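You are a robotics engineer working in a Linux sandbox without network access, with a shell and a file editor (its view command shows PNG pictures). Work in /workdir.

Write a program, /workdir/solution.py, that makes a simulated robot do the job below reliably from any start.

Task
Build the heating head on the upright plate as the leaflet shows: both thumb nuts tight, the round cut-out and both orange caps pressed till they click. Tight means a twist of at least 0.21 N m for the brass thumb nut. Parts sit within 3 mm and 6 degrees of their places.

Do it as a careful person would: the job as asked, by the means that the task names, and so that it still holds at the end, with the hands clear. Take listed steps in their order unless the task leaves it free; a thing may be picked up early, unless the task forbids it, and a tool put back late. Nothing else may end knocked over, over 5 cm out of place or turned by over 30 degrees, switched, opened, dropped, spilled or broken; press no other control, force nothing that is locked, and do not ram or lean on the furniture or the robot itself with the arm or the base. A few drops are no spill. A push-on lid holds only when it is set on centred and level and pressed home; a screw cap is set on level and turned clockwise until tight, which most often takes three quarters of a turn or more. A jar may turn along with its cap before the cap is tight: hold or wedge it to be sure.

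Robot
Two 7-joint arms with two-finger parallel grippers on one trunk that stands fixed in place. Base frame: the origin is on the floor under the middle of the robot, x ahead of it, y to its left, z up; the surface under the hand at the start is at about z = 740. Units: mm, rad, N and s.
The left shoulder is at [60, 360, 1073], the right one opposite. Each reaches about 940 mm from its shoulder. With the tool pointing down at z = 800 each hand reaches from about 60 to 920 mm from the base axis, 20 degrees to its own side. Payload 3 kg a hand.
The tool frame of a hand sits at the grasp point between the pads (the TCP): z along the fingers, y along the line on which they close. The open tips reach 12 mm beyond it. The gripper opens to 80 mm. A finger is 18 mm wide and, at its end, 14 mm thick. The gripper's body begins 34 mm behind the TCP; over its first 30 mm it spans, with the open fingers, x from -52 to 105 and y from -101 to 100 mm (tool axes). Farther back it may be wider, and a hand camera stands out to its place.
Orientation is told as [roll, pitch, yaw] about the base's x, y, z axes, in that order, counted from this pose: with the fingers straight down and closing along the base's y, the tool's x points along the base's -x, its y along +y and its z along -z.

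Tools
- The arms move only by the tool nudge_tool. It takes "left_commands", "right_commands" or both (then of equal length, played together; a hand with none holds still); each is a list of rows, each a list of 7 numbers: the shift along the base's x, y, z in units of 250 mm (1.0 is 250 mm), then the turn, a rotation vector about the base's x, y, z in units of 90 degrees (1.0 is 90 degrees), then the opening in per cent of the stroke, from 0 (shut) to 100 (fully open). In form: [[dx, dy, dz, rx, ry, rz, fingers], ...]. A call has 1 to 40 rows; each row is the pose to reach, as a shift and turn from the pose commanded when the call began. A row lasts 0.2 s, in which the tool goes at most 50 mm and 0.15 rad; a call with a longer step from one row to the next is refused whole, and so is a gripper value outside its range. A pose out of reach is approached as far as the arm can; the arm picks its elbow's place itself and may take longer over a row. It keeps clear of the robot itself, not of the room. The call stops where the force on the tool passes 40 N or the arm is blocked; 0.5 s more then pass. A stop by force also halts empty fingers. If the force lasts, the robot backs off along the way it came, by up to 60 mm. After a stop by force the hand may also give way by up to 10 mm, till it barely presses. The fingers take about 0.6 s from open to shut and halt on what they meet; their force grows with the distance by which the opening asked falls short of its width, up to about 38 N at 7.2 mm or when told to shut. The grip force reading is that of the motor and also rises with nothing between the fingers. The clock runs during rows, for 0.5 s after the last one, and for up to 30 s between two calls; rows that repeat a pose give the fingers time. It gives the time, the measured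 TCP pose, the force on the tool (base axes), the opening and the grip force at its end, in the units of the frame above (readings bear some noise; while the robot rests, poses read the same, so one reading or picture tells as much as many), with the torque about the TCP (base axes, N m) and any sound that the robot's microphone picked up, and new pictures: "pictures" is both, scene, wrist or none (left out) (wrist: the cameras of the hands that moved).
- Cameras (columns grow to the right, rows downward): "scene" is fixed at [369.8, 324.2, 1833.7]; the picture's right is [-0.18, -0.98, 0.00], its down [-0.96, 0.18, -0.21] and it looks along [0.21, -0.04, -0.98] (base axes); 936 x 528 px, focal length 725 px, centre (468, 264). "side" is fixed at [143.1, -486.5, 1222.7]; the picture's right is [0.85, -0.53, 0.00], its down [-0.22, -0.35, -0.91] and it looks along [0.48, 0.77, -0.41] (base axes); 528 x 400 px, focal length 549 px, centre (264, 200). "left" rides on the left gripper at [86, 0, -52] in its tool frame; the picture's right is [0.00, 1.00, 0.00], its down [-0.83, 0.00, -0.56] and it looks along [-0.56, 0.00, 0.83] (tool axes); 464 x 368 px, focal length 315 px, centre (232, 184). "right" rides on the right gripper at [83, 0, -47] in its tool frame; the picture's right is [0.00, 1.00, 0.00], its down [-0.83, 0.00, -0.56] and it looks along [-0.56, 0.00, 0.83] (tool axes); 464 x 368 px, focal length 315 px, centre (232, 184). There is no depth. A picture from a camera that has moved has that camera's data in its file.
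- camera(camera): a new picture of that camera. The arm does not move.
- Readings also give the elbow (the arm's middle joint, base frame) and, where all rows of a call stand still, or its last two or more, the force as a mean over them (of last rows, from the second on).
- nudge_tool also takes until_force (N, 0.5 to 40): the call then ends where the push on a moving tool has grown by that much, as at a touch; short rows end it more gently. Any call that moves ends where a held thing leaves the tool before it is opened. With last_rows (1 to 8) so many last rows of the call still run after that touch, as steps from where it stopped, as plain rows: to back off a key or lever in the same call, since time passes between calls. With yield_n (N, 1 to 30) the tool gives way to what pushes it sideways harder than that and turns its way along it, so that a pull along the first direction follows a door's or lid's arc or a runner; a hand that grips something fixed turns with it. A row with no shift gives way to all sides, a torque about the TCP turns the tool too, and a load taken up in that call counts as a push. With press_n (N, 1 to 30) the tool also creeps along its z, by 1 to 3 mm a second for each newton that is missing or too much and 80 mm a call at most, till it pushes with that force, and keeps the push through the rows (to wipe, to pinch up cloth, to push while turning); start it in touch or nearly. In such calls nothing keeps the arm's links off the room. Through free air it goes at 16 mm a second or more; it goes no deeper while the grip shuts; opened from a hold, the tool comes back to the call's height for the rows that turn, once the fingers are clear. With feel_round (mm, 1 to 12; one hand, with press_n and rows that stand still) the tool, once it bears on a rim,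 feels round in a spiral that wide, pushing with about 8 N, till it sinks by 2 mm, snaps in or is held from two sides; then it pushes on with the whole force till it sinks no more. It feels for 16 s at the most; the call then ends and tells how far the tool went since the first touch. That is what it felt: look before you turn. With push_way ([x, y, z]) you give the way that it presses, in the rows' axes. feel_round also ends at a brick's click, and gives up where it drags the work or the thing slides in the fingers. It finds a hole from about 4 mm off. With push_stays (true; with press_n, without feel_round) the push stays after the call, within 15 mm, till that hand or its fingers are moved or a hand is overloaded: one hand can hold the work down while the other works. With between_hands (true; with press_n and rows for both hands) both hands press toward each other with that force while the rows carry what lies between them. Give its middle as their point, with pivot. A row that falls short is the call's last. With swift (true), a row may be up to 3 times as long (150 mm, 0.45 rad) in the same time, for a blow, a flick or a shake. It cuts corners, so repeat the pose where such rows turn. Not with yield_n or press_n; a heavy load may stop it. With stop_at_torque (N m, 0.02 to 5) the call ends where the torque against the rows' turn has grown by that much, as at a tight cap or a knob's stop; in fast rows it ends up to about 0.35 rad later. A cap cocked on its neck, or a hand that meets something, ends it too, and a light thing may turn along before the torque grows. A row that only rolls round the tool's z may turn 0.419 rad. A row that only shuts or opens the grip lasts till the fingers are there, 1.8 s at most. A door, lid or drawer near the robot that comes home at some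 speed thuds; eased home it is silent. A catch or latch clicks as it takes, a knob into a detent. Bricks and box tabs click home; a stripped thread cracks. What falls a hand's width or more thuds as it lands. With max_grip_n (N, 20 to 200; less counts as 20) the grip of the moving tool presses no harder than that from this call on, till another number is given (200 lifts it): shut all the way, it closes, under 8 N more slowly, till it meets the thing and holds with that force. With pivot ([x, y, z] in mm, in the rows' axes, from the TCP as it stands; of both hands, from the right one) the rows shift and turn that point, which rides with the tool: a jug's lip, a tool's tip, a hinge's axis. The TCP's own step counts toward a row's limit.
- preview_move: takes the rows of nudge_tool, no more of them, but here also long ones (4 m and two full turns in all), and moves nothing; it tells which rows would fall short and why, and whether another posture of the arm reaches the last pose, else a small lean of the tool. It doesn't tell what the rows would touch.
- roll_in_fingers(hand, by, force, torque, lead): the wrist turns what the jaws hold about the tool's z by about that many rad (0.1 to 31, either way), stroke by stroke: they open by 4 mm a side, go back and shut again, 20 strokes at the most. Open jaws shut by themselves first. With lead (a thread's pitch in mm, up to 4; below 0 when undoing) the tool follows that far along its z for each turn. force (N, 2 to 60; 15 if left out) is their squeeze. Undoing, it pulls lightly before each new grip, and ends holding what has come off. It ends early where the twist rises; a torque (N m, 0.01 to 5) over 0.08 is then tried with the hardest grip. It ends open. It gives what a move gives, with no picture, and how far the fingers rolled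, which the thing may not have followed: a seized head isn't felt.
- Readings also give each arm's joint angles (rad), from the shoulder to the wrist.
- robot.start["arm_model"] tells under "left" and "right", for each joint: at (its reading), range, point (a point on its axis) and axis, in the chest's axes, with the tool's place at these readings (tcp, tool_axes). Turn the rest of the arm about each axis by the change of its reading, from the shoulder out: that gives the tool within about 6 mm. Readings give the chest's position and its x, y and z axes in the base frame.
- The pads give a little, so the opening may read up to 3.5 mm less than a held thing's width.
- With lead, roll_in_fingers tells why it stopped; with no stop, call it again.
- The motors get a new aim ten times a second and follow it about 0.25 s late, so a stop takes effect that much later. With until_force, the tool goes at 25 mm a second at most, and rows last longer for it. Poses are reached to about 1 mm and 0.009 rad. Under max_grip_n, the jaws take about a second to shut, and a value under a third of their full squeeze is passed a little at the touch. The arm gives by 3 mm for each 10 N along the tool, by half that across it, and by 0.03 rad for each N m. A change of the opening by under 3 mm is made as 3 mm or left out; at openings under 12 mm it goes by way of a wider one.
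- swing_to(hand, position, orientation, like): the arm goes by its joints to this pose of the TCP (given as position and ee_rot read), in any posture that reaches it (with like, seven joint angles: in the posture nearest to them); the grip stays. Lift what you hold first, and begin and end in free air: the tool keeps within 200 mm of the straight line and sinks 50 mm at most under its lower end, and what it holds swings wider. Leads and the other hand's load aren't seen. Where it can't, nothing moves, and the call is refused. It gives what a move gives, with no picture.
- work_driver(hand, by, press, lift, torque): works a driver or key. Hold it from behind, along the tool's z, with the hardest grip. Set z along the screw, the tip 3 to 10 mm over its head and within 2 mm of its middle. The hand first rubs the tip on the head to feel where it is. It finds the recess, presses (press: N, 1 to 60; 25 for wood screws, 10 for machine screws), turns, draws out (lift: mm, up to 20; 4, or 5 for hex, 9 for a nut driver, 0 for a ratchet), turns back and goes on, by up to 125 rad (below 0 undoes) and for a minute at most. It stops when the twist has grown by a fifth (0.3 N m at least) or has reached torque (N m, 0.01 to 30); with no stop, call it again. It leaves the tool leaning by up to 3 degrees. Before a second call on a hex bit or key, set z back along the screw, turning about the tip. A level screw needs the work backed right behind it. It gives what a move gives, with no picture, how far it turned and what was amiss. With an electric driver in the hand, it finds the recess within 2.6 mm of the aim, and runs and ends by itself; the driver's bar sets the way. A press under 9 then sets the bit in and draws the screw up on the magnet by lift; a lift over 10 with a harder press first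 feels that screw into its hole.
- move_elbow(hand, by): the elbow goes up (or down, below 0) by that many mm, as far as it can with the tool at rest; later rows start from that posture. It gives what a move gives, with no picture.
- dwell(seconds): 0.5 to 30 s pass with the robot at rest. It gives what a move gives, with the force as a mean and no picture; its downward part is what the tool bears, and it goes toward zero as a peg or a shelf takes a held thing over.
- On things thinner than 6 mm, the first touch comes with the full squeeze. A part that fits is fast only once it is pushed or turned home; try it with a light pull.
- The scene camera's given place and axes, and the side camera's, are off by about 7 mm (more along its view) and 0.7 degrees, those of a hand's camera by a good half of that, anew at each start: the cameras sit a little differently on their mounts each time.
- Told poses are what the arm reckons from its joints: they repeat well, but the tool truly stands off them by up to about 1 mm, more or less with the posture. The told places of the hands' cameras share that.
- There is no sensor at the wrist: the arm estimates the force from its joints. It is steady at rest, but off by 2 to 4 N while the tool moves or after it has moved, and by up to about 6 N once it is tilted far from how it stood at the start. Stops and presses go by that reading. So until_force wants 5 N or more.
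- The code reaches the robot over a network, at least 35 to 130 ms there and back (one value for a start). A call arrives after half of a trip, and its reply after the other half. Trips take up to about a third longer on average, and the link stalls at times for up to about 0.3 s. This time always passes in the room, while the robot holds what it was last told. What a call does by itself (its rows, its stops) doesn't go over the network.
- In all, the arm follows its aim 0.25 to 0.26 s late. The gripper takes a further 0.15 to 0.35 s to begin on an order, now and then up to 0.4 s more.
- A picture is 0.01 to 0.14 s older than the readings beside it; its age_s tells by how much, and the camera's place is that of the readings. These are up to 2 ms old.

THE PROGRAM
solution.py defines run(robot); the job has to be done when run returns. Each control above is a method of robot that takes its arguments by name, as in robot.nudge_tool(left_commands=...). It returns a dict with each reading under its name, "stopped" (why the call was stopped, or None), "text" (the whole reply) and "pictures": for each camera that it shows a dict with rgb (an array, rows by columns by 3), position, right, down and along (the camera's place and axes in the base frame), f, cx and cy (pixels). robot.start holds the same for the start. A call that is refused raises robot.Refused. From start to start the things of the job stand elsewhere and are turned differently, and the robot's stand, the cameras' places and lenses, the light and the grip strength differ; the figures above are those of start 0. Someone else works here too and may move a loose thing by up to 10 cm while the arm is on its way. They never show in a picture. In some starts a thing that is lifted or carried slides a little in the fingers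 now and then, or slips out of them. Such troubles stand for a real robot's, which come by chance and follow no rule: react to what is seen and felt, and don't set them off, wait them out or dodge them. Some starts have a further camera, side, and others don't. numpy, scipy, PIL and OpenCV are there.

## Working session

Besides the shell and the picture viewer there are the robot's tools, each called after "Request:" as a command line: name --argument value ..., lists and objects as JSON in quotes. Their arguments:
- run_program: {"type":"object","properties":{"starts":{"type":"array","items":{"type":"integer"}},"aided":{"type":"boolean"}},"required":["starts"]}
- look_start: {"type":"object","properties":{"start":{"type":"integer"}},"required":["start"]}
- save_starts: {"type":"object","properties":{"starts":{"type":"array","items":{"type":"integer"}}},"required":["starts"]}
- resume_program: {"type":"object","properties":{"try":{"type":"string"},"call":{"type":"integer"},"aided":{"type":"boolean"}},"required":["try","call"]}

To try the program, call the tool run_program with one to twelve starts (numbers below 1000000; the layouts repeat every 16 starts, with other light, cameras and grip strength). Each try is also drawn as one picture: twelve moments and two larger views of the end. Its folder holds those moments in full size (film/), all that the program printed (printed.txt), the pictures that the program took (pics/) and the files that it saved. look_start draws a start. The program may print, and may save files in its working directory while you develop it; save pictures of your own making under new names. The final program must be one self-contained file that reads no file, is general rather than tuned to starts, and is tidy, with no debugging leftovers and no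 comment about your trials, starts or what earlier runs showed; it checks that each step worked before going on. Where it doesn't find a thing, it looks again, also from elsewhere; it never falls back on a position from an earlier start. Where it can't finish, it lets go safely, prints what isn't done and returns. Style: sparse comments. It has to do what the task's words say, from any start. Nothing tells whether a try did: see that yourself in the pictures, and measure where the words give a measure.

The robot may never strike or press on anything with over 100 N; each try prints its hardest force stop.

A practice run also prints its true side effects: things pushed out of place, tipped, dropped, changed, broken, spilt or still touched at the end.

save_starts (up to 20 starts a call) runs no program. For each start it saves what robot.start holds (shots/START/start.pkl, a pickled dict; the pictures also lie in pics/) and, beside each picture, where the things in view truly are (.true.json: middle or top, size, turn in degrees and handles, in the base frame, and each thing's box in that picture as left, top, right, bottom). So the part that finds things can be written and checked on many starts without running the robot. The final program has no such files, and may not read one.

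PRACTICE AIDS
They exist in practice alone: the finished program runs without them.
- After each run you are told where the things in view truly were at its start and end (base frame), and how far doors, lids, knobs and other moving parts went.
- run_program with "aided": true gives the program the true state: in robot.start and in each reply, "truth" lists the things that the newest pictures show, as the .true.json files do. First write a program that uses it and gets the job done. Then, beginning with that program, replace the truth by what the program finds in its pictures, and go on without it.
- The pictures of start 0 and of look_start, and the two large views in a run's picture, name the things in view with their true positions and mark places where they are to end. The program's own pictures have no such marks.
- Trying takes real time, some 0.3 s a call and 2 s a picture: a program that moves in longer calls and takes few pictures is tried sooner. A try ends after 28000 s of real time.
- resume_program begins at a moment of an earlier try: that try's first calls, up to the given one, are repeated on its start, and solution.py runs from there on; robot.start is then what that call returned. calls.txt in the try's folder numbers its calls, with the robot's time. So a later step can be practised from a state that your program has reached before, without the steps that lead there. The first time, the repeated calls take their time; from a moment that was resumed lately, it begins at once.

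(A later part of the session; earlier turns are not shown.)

```bash
cd /workdir && cat src/c_sight.py src/e_scene.py
```

```text
# ---------------------------------------------------------------- pictures

LAYERS = {"stem": (9, 12, 24), "e1": (9, 24, 24), "dn2": (1, 96, 32), "e2": (9, 32, 32), "dn3": (1, 128, 40),
          "e3": (9, 40, 40), "dn4": (1, 160, 40), "e4": (9, 40, 40), "f4": (9, 40, 40), "up3": (1, 40, 40),
          "d3": (9, 40, 40), "up2": (1, 40, 32), "d2": (9, 32, 32), "up1": (1, 32, 24), "d1": (9, 24, 32),
          "head": (1, 32, 25)}
LOOK_ALIKES = (("spacer", "washer", "cutout", "bush", "rod"), ("shield", "plate"), ("pad", "wood"),
               ("nut", "tag", "sensor"), ("tube", "flange"))
KIN = np.array([[a == b or any(a in group and b in group for group in LOOK_ALIKES) for b in CLASSES]
                for a in CLASSES])


@cache
def weights():
    """Per layer: the taps as signed bytes, then their scale and the biases as floats."""
    stream, layers = io.BytesIO(lzma.decompress(base64.b85decode("".join(WEIGHTS.split())))), {}
    for name, shape in LAYERS.items():
        taps = np.frombuffer(stream.read(np.prod(shape)), np.int8).reshape(shape)
        scale, bias = np.frombuffer(stream.read(4 * shape[2]), "<f2").astype(np.float32).reshape(2, -1)
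        layers[name] = taps * scale, bias
    return layers


def segment(rgb):
    """For each cell of 2 x 2 pixels, how likely each class and each kind of surface is."""
    def layer(name, x):
        taps, bias = weights()[name]
        if len(taps) == 1:
            return x @ taps[0] + bias
        height, width, padded = *x.shape[:2], np.pad(x, ((1, 1), (1, 1), (0, 0)))
        return sum((padded[i // 3:, i % 3:][:height, :width] @ tap for i, tap in enumerate(taps)), bias)

    def residual(name, x):
        return (layer(name, x) + x).clip(0)

    def down(name, x):
        return layer(name, np.dstack([x[::2, ::2], x[::2, 1::2], x[1::2, ::2], x[1::2, 1::2]])).clip(0)

    def up(name, x):
        return layer(name, x).repeat(2, 0).repeat(2, 1)

    height, width = rgb.shape[:2]
    rgb = np.pad(rgb, ((0, -height % 16), (0, -width % 16), (0, 0)), "edge")
    colours = np.log((rgb + 30.0) / (170, 160, 145)) @ np.transpose([(1, 1, 1), (6, -6, 0), (3, 3, -6)])
    first = residual("e1", down("stem", colours.astype(np.float32)))
    second = residual("e2", down("dn2", first))
    third = residual("e3", down("dn3", second))
    x = residual("f4", residual("e4", down("dn4", third)))
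    x = residual("d2", up("up2", residual("d3", up("up3", x) + third)) + second)
    scores = layer("head", layer("d1", up("up1", x) + first).clip(0))[:height // 2, :width // 2]
    return [(softmax(part, -1) * 255 + 0.5).astype(np.uint8) for part in np.split(scores, [len(CLASSES)], -1)]


def sample(image, points):
    """The image's values at these (column, row) points; zero outside of it."""
    return ndimage.map_coordinates(image, np.moveaxis(points[..., ::-1], -1, 0), np.float32, order=1)


class Camera(Thing):
    """The hand camera in the tool frame, with the gains that give the table its usual colour."""

    def __init__(self, frame, pictures):
        super().__init__("camera", frame, True, prism(rectangle(1, 1), -1, 1, "background"))
        self.gains = (160, 148, 127) / np.median([p["rgb"][::4, ::4] for p in pictures], (0, 1, 2)).clip(20)


class View:
    """A labelled picture of the hand camera."""

    def __init__(self, picture, tool, width, mount):
        self.classes, self.kinds = segment((picture["rgb"] * mount.gains).clip(0, 255))
        self.focal, self.centre = picture["f"] / 2, np.array([picture["cx"], picture["cy"]]) / 2 - 0.5
        self.size = np.array(self.kinds.shape[1::-1])
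        self.tool, self.mount = tool, mount
        self.fingers = Thing("fingers", np.eye(4), True, fingers(width))

    def camera(self, held=False):
        return self.mount.pose if held else self.tool @ self.mount.pose

    def to_camera(self, thing):
        return inverse(self.camera(thing.held)) @ thing.pose

    def project(self, points, held=False):
        """The cells that show these points, and their depths."""
        local = apply(inverse(self.camera(held)), points)
        return local[..., :2] / local[..., 2:].clip(5) * self.focal + self.centre, local[..., 2]

    def bounds(self, things, margin=0.0):
        corners = [apply(thing.pose, thing.shape.corners) for thing in things]
        cells = np.vstack([self.project(c, thing.held)[0] for c, thing in zip(corners, things)])
        return np.floor(cells.min(0) - margin).clip(0, self.size), np.ceil(cells.max(0) + margin).clip(0, self.size)


class Window:
    """The part of a view round some things (or all of it), with the other things drawn into it once."""

    def __init__(self, view, things, others, margin=10.0, detail=3):
        low, high = view.bounds(things, margin) if things else (np.zeros(2), view.size)
        self.view, self.low, self.cells = view, low, (high - low).astype(int)
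        self.scale = int(np.clip(170 / np.sqrt(self.cells.prod() + 1), 1, detail))
        self.region = np.s_[int(low[1]):int(high[1]), int(low[0]):int(high[0])]
        self.maps, self.backdrop = {}, (-1, 0, 0.0)
        if self.cells.min() > 3:
            near = [other for other in [*others, view.fingers] if other not in things and self.overlaps(other)]
            _, labels, nearness = self.draw(near)
            self.backdrop = -1, labels, nearness

    def overlaps(self, thing):
        low, high = self.view.bounds([thing])
        return (np.minimum(high, self.low + self.cells) > np.maximum(low, self.low)).all()

    def draw(self, things):
        """Per pixel: which of the things shows (-1 for none), the label and the inverse depth."""
        size = self.cells * self.scale
        if not things:
            return np.full(size[::-1], -1), np.zeros(size[::-1], int), np.zeros(size[::-1])
        mesh = join([thing.shape.at(self.view.to_camera(thing)) for thing in things])
        centre = (self.view.centre - self.low + 0.5) * self.scale - 0.5
        index, nearness = rasterize(mesh.triangles, self.view.focal * self.scale, centre, size)
        owners = np.repeat(np.arange(len(things)), [len(thing.shape.labels) for thing in things])
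        front = nearness > self.backdrop[2]
        return [np.where(front, new, old) for new, old in zip((owners[index], mesh.labels[index], nearness),
                                                              self.backdrop)]

    def likelihood(self, members, kind=None):
        """How likely each cell shows one of these classes, and that kind of surface if one is given."""
        key = members.tobytes(), kind
        if key not in self.maps:
            self.maps[key] = self.view.classes[self.region][..., members].sum(-1, np.float32) / 255
            if kind is not None:
                self.maps[key] *= self.view.kinds[self.region][..., kind] / np.float32(255)
        return self.maps[key]

    def resemblance(self, number):
        return 0.6 * self.likelihood(np.arange(len(CLASSES)) == number) + 0.4 * self.likelihood(KIN[number])

    def outline(self, things):
        """Points on the drawn edges: their things, cells, normals, depths and the labels on either side."""
        owners, labels, nearness = (a.ravel() for a in self.draw(things))
        width, height = self.cells * self.scale
        keys, inner = owners * 100 + labels, np.zeros((height, width), bool)
        inner[3:-4, 3:-4] = True
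        pairs = [np.flatnonzero((keys != np.roll(keys, -step)) & inner.ravel()) + [[0], [step]] for step in (1, width)]
        a, b = np.hstack(pairs)
        apart = np.abs(nearness[a] - nearness[b]) > (1 + 3 / (self.view.focal * self.scale * nearness[a] + 1e-9)
                                                     ) * nearness[a] * nearness[b]
        side_a, side_b = labels[a] % 3 == SIDE, labels[b] % 3 == SIDE
        first = np.where(apart | (side_a == side_b), nearness[a] > nearness[b], side_a) & (nearness[a] > 0)
        a, b = np.where(first, a, b), np.where(first, b, a)
        keep = np.flatnonzero((owners[a] >= 0) & (labels[a] != labels[b]) & (labels[a] > 2))
        keep = keep[::1 + len(keep) // (400 + 100 * len(things))]
        a, b = a[keep], b[keep]
        around = np.array([(i, j) for i in range(-2, 3) for j in range(-2, 3)])
        inside = keys[a[:, None] + around @ (1, width)] == keys[a, None]
        outside = keys[b[:, None] + around @ (1, width)] == keys[b, None]
        pixel_a, pixel_b = np.column_stack([a % width, a // width]), np.column_stack([b % width, b // width])
        normals = (outside * 1.0 - inside) @ (around / (1 + 0.3 * (around ** 2).sum(1))[:, None]) + pixel_b - pixel_a
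        normals /= np.linalg.norm(normals, axis=1, keepdims=True) + 1e-9
        cells = ((pixel_a + pixel_b) / 2 + 0.5) / self.scale - 0.5
        return owners[a], cells, normals, 1 / nearness[a], labels[a], labels[b]

    def search(self, cells, normals, inner, outer, reach):
        """How far along each normal the picture has that edge, and how plain it is there."""
        steps = np.linspace(-2 * reach, 2 * reach, 2 * int(2.5 * reach + 1) + 1)
        points = (cells[:, None] + normals[:, None] * steps[:, None]).clip(0, self.cells - 1)
        drops = np.zeros((len(cells), len(steps) - 1))
        for a, b in set(zip(inner, outer)):
            chosen, members = (inner == a) & (outer == b), KIN[a // 3]
            if a // 3 == b // 3:
                fall, rise = (np.diff(sample(self.likelihood(members, c % 3), points[chosen])) for c in (a, b))
                drops[chosen] = np.minimum(-fall, rise)
            else:
                members = np.arange(len(CLASSES)) == a // 3 if members[b // 3] else members
                drops[chosen] = -np.diff(sample(self.likelihood(members), points[chosen]))
        places = (steps[1:] + steps[:-1]) / 2
        drops = drops.clip(0) * np.exp(-0.5 * (places / reach) ** 2)
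        strength = drops.sum(1)
        return drops @ places / (strength + 1e-6), strength.clip(0, 1)

    def overlap(self, thing):
        """In cells: what is seen of the thing as drawn, what is drawn or seen, and what could be seen."""
        owners, labels, _ = self.draw([thing])
        shrink = partial(cv2.resize, dsize=self.cells, interpolation=cv2.INTER_AREA)
        common = either = 0.0
        for number in set(thing.shape.labels // 3) - {0}:
            drawn = shrink(np.float32((owners == 0) & (labels // 3 == number)))
            taken = shrink(np.float32((owners < 0) & KIN[number][labels // 3]))
            seen = self.resemblance(number)
            near = cv2.dilate(drawn, np.ones((9, 9), np.uint8)) * (1 - cv2.dilate(taken, np.ones((3, 3), np.uint8)))
            shared = np.minimum(drawn, seen)
            common, either = common + shared.sum(), either + (drawn + (seen - shared) * near).sum()
        kinds = np.dstack([shrink(np.float32((owners == 0) & (labels % 3 == kind))) for kind in range(3)])
        seen = self.view.kinds[self.region] / 255 * kinds.sum(2, keepdims=True)
        shared = np.minimum(kinds, seen).sum((0, 1))
        return common, either, kinds.sum(), shared, np.maximum(kinds, seen).sum((0, 1))


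def windows_on(things, views, others, **options):
    windows = [Window(view, things, others, **options) for view in views]
    return [window for window in windows if window.cells.min() > 3]


def agreement(thing, windows):
    """From 0 to 1, how well the pictures bear out a thing's pose; and how many cells of it they show."""
    if not windows:
        return 0.0, 0.0
    common, either, area, shared, kinds = (np.array(a) for a in zip(*[w.overlap(thing) for w in windows]))
    weight = 1 / np.sqrt(either + 20)
    shared, kinds = weight @ shared, weight @ kinds
    alike = (shared / (kinds + 1e-6)) @ np.sqrt(kinds) / (np.sqrt(kinds).sum() + 1e-6)
    return float(weight @ common / (weight @ either + 1e-6) * (0.5 + 0.5 * alike)), float(area.sum())


def fit(things, windows, spreads, reaches=(3, 2, 1.5, 1.2), mount_spread=None, play=0.4):
    """Moves the things, and the camera's mount if it has a spread, till their edges match the pictures.

    A spread tells how far a pose may be off, as shifts and turns along its frame's axes;
    `play` is how far the arm may be off its readings from one view to the next.
    """
    movers = [*things, windows[0].view.mount] if windows else []
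    spreads = np.vstack([np.broadcast_to(spreads, (len(things), 6)), mount_spread or [1e-6] * 6])
    stiffness, moved = 1 / spreads.ravel() ** 2, np.zeros(spreads.size)
    for reach in reaches if windows else ():
        matrix, vector = np.diag(stiffness), -stiffness * moved
        for window in windows:
            slopes, gaps = edge_equations(things, window, reach)
            whole = slopes.T @ np.column_stack([slopes, gaps])
            by_play = whole[:-3, -4:-1] @ np.linalg.inv(whole[-3:, -4:-1] + np.eye(3) / play ** 2)
            whole = whole[:-3] - by_play @ whole[-3:]
            matrix, vector = matrix + whole[:, :-4], vector + whole[:, -1]
        step = np.linalg.solve(matrix, vector).reshape(-1, 6)
        step /= (np.linalg.norm(step[:, 3:], axis=1, keepdims=True) / 0.35).clip(1)
        moved += step.ravel()
        for mover, twist in zip(movers[:len(movers) - (mount_spread is None)], step):
            mover.move(twist)


def edge_equations(things, window, reach):
    """Weighted rows that tie the edges' gaps to moves of the things, of the mount and of the whole view."""
    view = window.view
    owners, cells, normals, depths, inner, outer = window.outline(things)
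    gaps, weight = window.search(cells, normals, inner, outer, reach)
    rays = np.column_stack([(cells + window.low - view.centre) / view.focal, np.ones(len(cells))])
    pulls = np.column_stack([normals, -(normals * rays[:, :2]).sum(1)]) * (view.focal / depths)[:, None]
    points, slopes = rays * depths[:, None], np.zeros((len(cells), 6 * len(things) + 9))
    for number, thing in enumerate(things):
        own, camera = owners == number, view.camera(thing.held)
        pull = pulls[own] @ camera[:3, :3].T
        slopes[own, 6 * number:6 * number + 6] = np.hstack([pull, np.cross(apply(camera, points[own]) - thing.centre,
                                                                           pull)])
        slopes[own, -3:] = 0 if thing.held else pull
        weight[own] *= min(1 / window.scale, 60 / (own.sum() + 1))
    slopes[:, -9:-3] = -np.hstack([pulls @ view.mount.pose[:3, :3].T, np.cross(points, pulls) @ view.mount.pose[:3, :3].T])
    scale = np.sqrt(weight / (1 + (2 * gaps / reach) ** 2)) / 0.5
    return slopes * scale[:, None], gaps * scale


# ---------------------------------------------------------------- finding things

FIXTURES = ("leaflet", "stand", "rack", "board")
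SHOWS_AS = {"stand": "plate", "rack": "wood", "board": "wood", "element": "tube"}
STANDING, LYING, FREE = (15, 15, 0.3, 0.01, 0.01, 1), (15, 15, 0.6, 0.06, 0.06, 1), (15, 15, 6, 0.6, 0.6, 1)


def postures(name):
    """The ways a thing may rest: its turn, how deep it sits in a hole, and the spread of that pose."""
    def round_about(tilt, count, sink=0.0, spread=STANDING, span=2 * np.pi):
        return [(turn(Z, span * i / count) @ tilt, sink, spread) for i in range(count)]

    level, side, over = np.eye(4), turn(Y, 90 * DEG), turn(X, np.pi)
    if name in FIXTURES:
        return round_about(level, 12)
    if name in ("shield", "pad", "flange"):
        return round_about(level, 6, span=np.pi) + round_about(over, 6 * (name != "pad"), span=np.pi)
    if name == "element":
        return round_about(level, 6, 30, LYING, np.pi) + round_about(side, 12, spread=LYING)
    if name == "tag":
        return round_about(level, 10) + [p for tilt in (over, turn(Y, 0.7), turn(Y, -0.7), turn(X, 0.9), turn(X, -0.9))
                                         for p in round_about(tilt, 10, spread=FREE)]
    if name == "washer":
        return round_about(level, 1) + round_about(turn(Y, 0.8), 6, spread=FREE)
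    if name in EITHER_WAY_UP:
        return round_about(level, 1) + round_about(side, 4, spread=LYING, span=np.pi)
    sunk = {"bush": 8, "link": 20, "sensor": 28}
    return (round_about(level, 1) + round_about(over, 1) + round_about(side, 8, spread=LYING)
            + round_about(level, int(name in sunk), sunk.get(name), LYING))


class Search:
    """Looks in some views for what the known things leave unexplained."""

    def __init__(self, views, known):
        self.views, self.known = views, list(known)
        self.windows = [Window(view, (), self.known, detail=1) for view in views]
        self.ground = Terrain([thing for thing in self.known if not thing.held])
        self.random = np.random.default_rng(0)

    def add(self, thing):
        self.known.append(thing)
        for window in filter(lambda w: w.overlaps(thing), self.windows):
            window.backdrop = -1, *window.draw([thing])[1:]

    def unexplained(self, window, name):
        number = CLASSES.index(SHOWS_AS.get(name, name))
        taken = cv2.dilate(KIN[number][window.backdrop[1] // 3].astype(np.uint8), np.ones((3, 3), np.uint8))
        return window.resemblance(number) * (1 - taken)

    def seeds(self, name, maps):
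        """Places on the ground where a patch of that thing shows, the plainest first."""
        size, found = np.ptp(MESHES[name].corners, axis=0), []
        for window, seen in zip(self.windows, maps):
            count, patches, stats, middles = cv2.connectedComponentsWithStats((seen > 0.45).astype(np.uint8))
            camera, mass = window.view.camera(), ndimage.sum(seen ** 2, patches, range(count))
            for number in np.flatnonzero(stats[1:, cv2.CC_STAT_AREA] > 4) + 1:
                depths = np.arange(40, 700, 2.0)
                ray = apply(camera, np.outer(depths, [*(middles[number] - window.view.centre) / window.view.focal, 1]))
                hits = np.flatnonzero(ray[:, 2] < self.ground.heights(ray) + min(size[2] / 2, 16 if size[0] < 80 else 99))
                if len(hits):
                    share = mass[number] * (depths[hits[0]] / window.view.focal) ** 2 / (size[0] * size[1])
                    found.append((min(share, 1) * mass[number] / stats[number, cv2.CC_STAT_AREA], ray[hits[0]]))
        return [point for worth, point in sorted(found, key=lambda f: -f[0]) if worth > 0.04]

    def support(self, name, maps, poses):
        """How much of a thing at each of these poses falls on what looks like it."""
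        points, classes = MESHES[name].samples
        points = points[KIN[CLASSES.index(SHOWS_AS.get(name, name))][classes]]
        points, total = points @ poses[..., :3, :3].swapaxes(-1, -2) + poses[..., None, :3, 3], 0.0
        for window, seen in zip(self.windows, maps):
            cells, depths = window.view.project(points)
            inside = ((cells > 0) & (cells < window.cells - 1)).all(-1) & (depths > 20)
            column, row = np.moveaxis((cells * inside[..., None] + 0.5).astype(int), -1, 0)
            total += ((seen[row, column] - 0.5) * inside * (window.backdrop[2][row, column] * (depths - 3) < 1)).mean(-1)
        return total

    def guesses(self, name, maps, seed):
        """Rough poses near a seed, one for each likely posture, with their spreads."""
        shape, options = MESHES[name], postures(name)
        middle, reach = shape.corners.mean(0), norm(np.ptp(shape.corners, axis=0)[:2]) / 2
        floor = TABLE if name in FIXTURES else float(self.ground.heights(seed))
        turns = np.array([tilt @ pose(-middle) for tilt, _, _ in options])
        state = np.array([(*seed[:2], floor - sink - apply(frame, shape.triangles)[..., 2].min(), 0)
                          for frame, (_, sink, _) in zip(turns, options)])
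        rounds = 5 + int(np.sqrt(reach))
        for scale in np.geomspace(1, 0.08, rounds):
            noise = self.random.normal(size=(len(state), 24, 4)) * (0.4 * reach + 3, 0.4 * reach + 3, 0, 0.3) * scale
            noise[:, 0] = 0
            tries = state[:, None] + noise
            poses = np.tile(np.eye(4), (*tries.shape[:2], 1, 1))
            poses[..., :3, 3] = tries[..., :3]
            poses[..., :3, :3] = Rotation.from_euler("z", tries[..., 3].ravel()).as_matrix().reshape(-1, 24, 3, 3)
            poses = poses @ turns[:, None]
            scores = self.support(name, maps, poses)
            best = np.arange(len(state)), scores.argmax(1)
            state = tries[best]
        scores, poses = scores[best], poses[best]
        order = np.argsort(-scores)[:11 if reach < 30 else 4]
        return [(Thing(name, poses[i]), options[i][2]) for i in order if scores[i] > max(0.05, 0.3 * scores.max())]

    def resolve(self, guesses, most=4):
        """Fits the guesses to the views that show most of them, and gives the best with its agreement."""
        first = guesses[0][0]
        windows = windows_on([thing for thing, _ in guesses], self.views, self.known, detail=2)
        windows = sorted(windows, key=lambda window: -agreement(first, [window])[1])[:most]
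        coarse = (6, 4, 3) if first.name in FIXTURES else (3,)
        results = []
        for thing, spread in guesses:
            fit([thing], windows, spread, (*coarse, 2, 1.5, 1.2))
            results.append((agreement(thing, windows)[0] - 0.04 * (spread == FREE), thing))
        other = Thing(first.name, max(results, key=lambda result: result[0])[1].pose)
        fixed = first.name in FIXTURES
        other.move([0, 0, 0, 0, 0, np.pi * fixed])
        fit([other], windows, STANDING if fixed else FREE, (2, 2, 1.5, 1.2, 1.2))
        results.append((agreement(other, windows)[0] - 0.04 * (not fixed), other))
        return max(results, key=lambda result: result[0])

    def find(self, name, count=1):
        """Up to that many things of one kind, the best first."""
        maps = [self.unexplained(window, name) for window in self.windows]
        reach, tried, found = norm(np.ptp(MESHES[name].corners, axis=0)[:2]) / 2, [], []
        for seed in self.seeds(name, maps):
            if len(tried) > 2 * count + 8 or sum(score > 0.7 for score, _ in found) >= count:
                break
            if all(norm((seed - point)[:2]) > 0.8 * reach + 3 for point in tried):
                tried.append(seed)
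                guesses = self.guesses(name, maps, seed)
                if guesses:
                    found.append(self.resolve(guesses))
                    tried += [found[-1][1].centre] * (found[-1][0] > 0.5)
        kept = []
        for score, thing in sorted(found, key=lambda result: -result[0]):
            if score > 0.35 and all(norm(thing.centre - other.centre) > reach for _, other in kept):
                kept.append((score, thing))
        return kept[:count]
```

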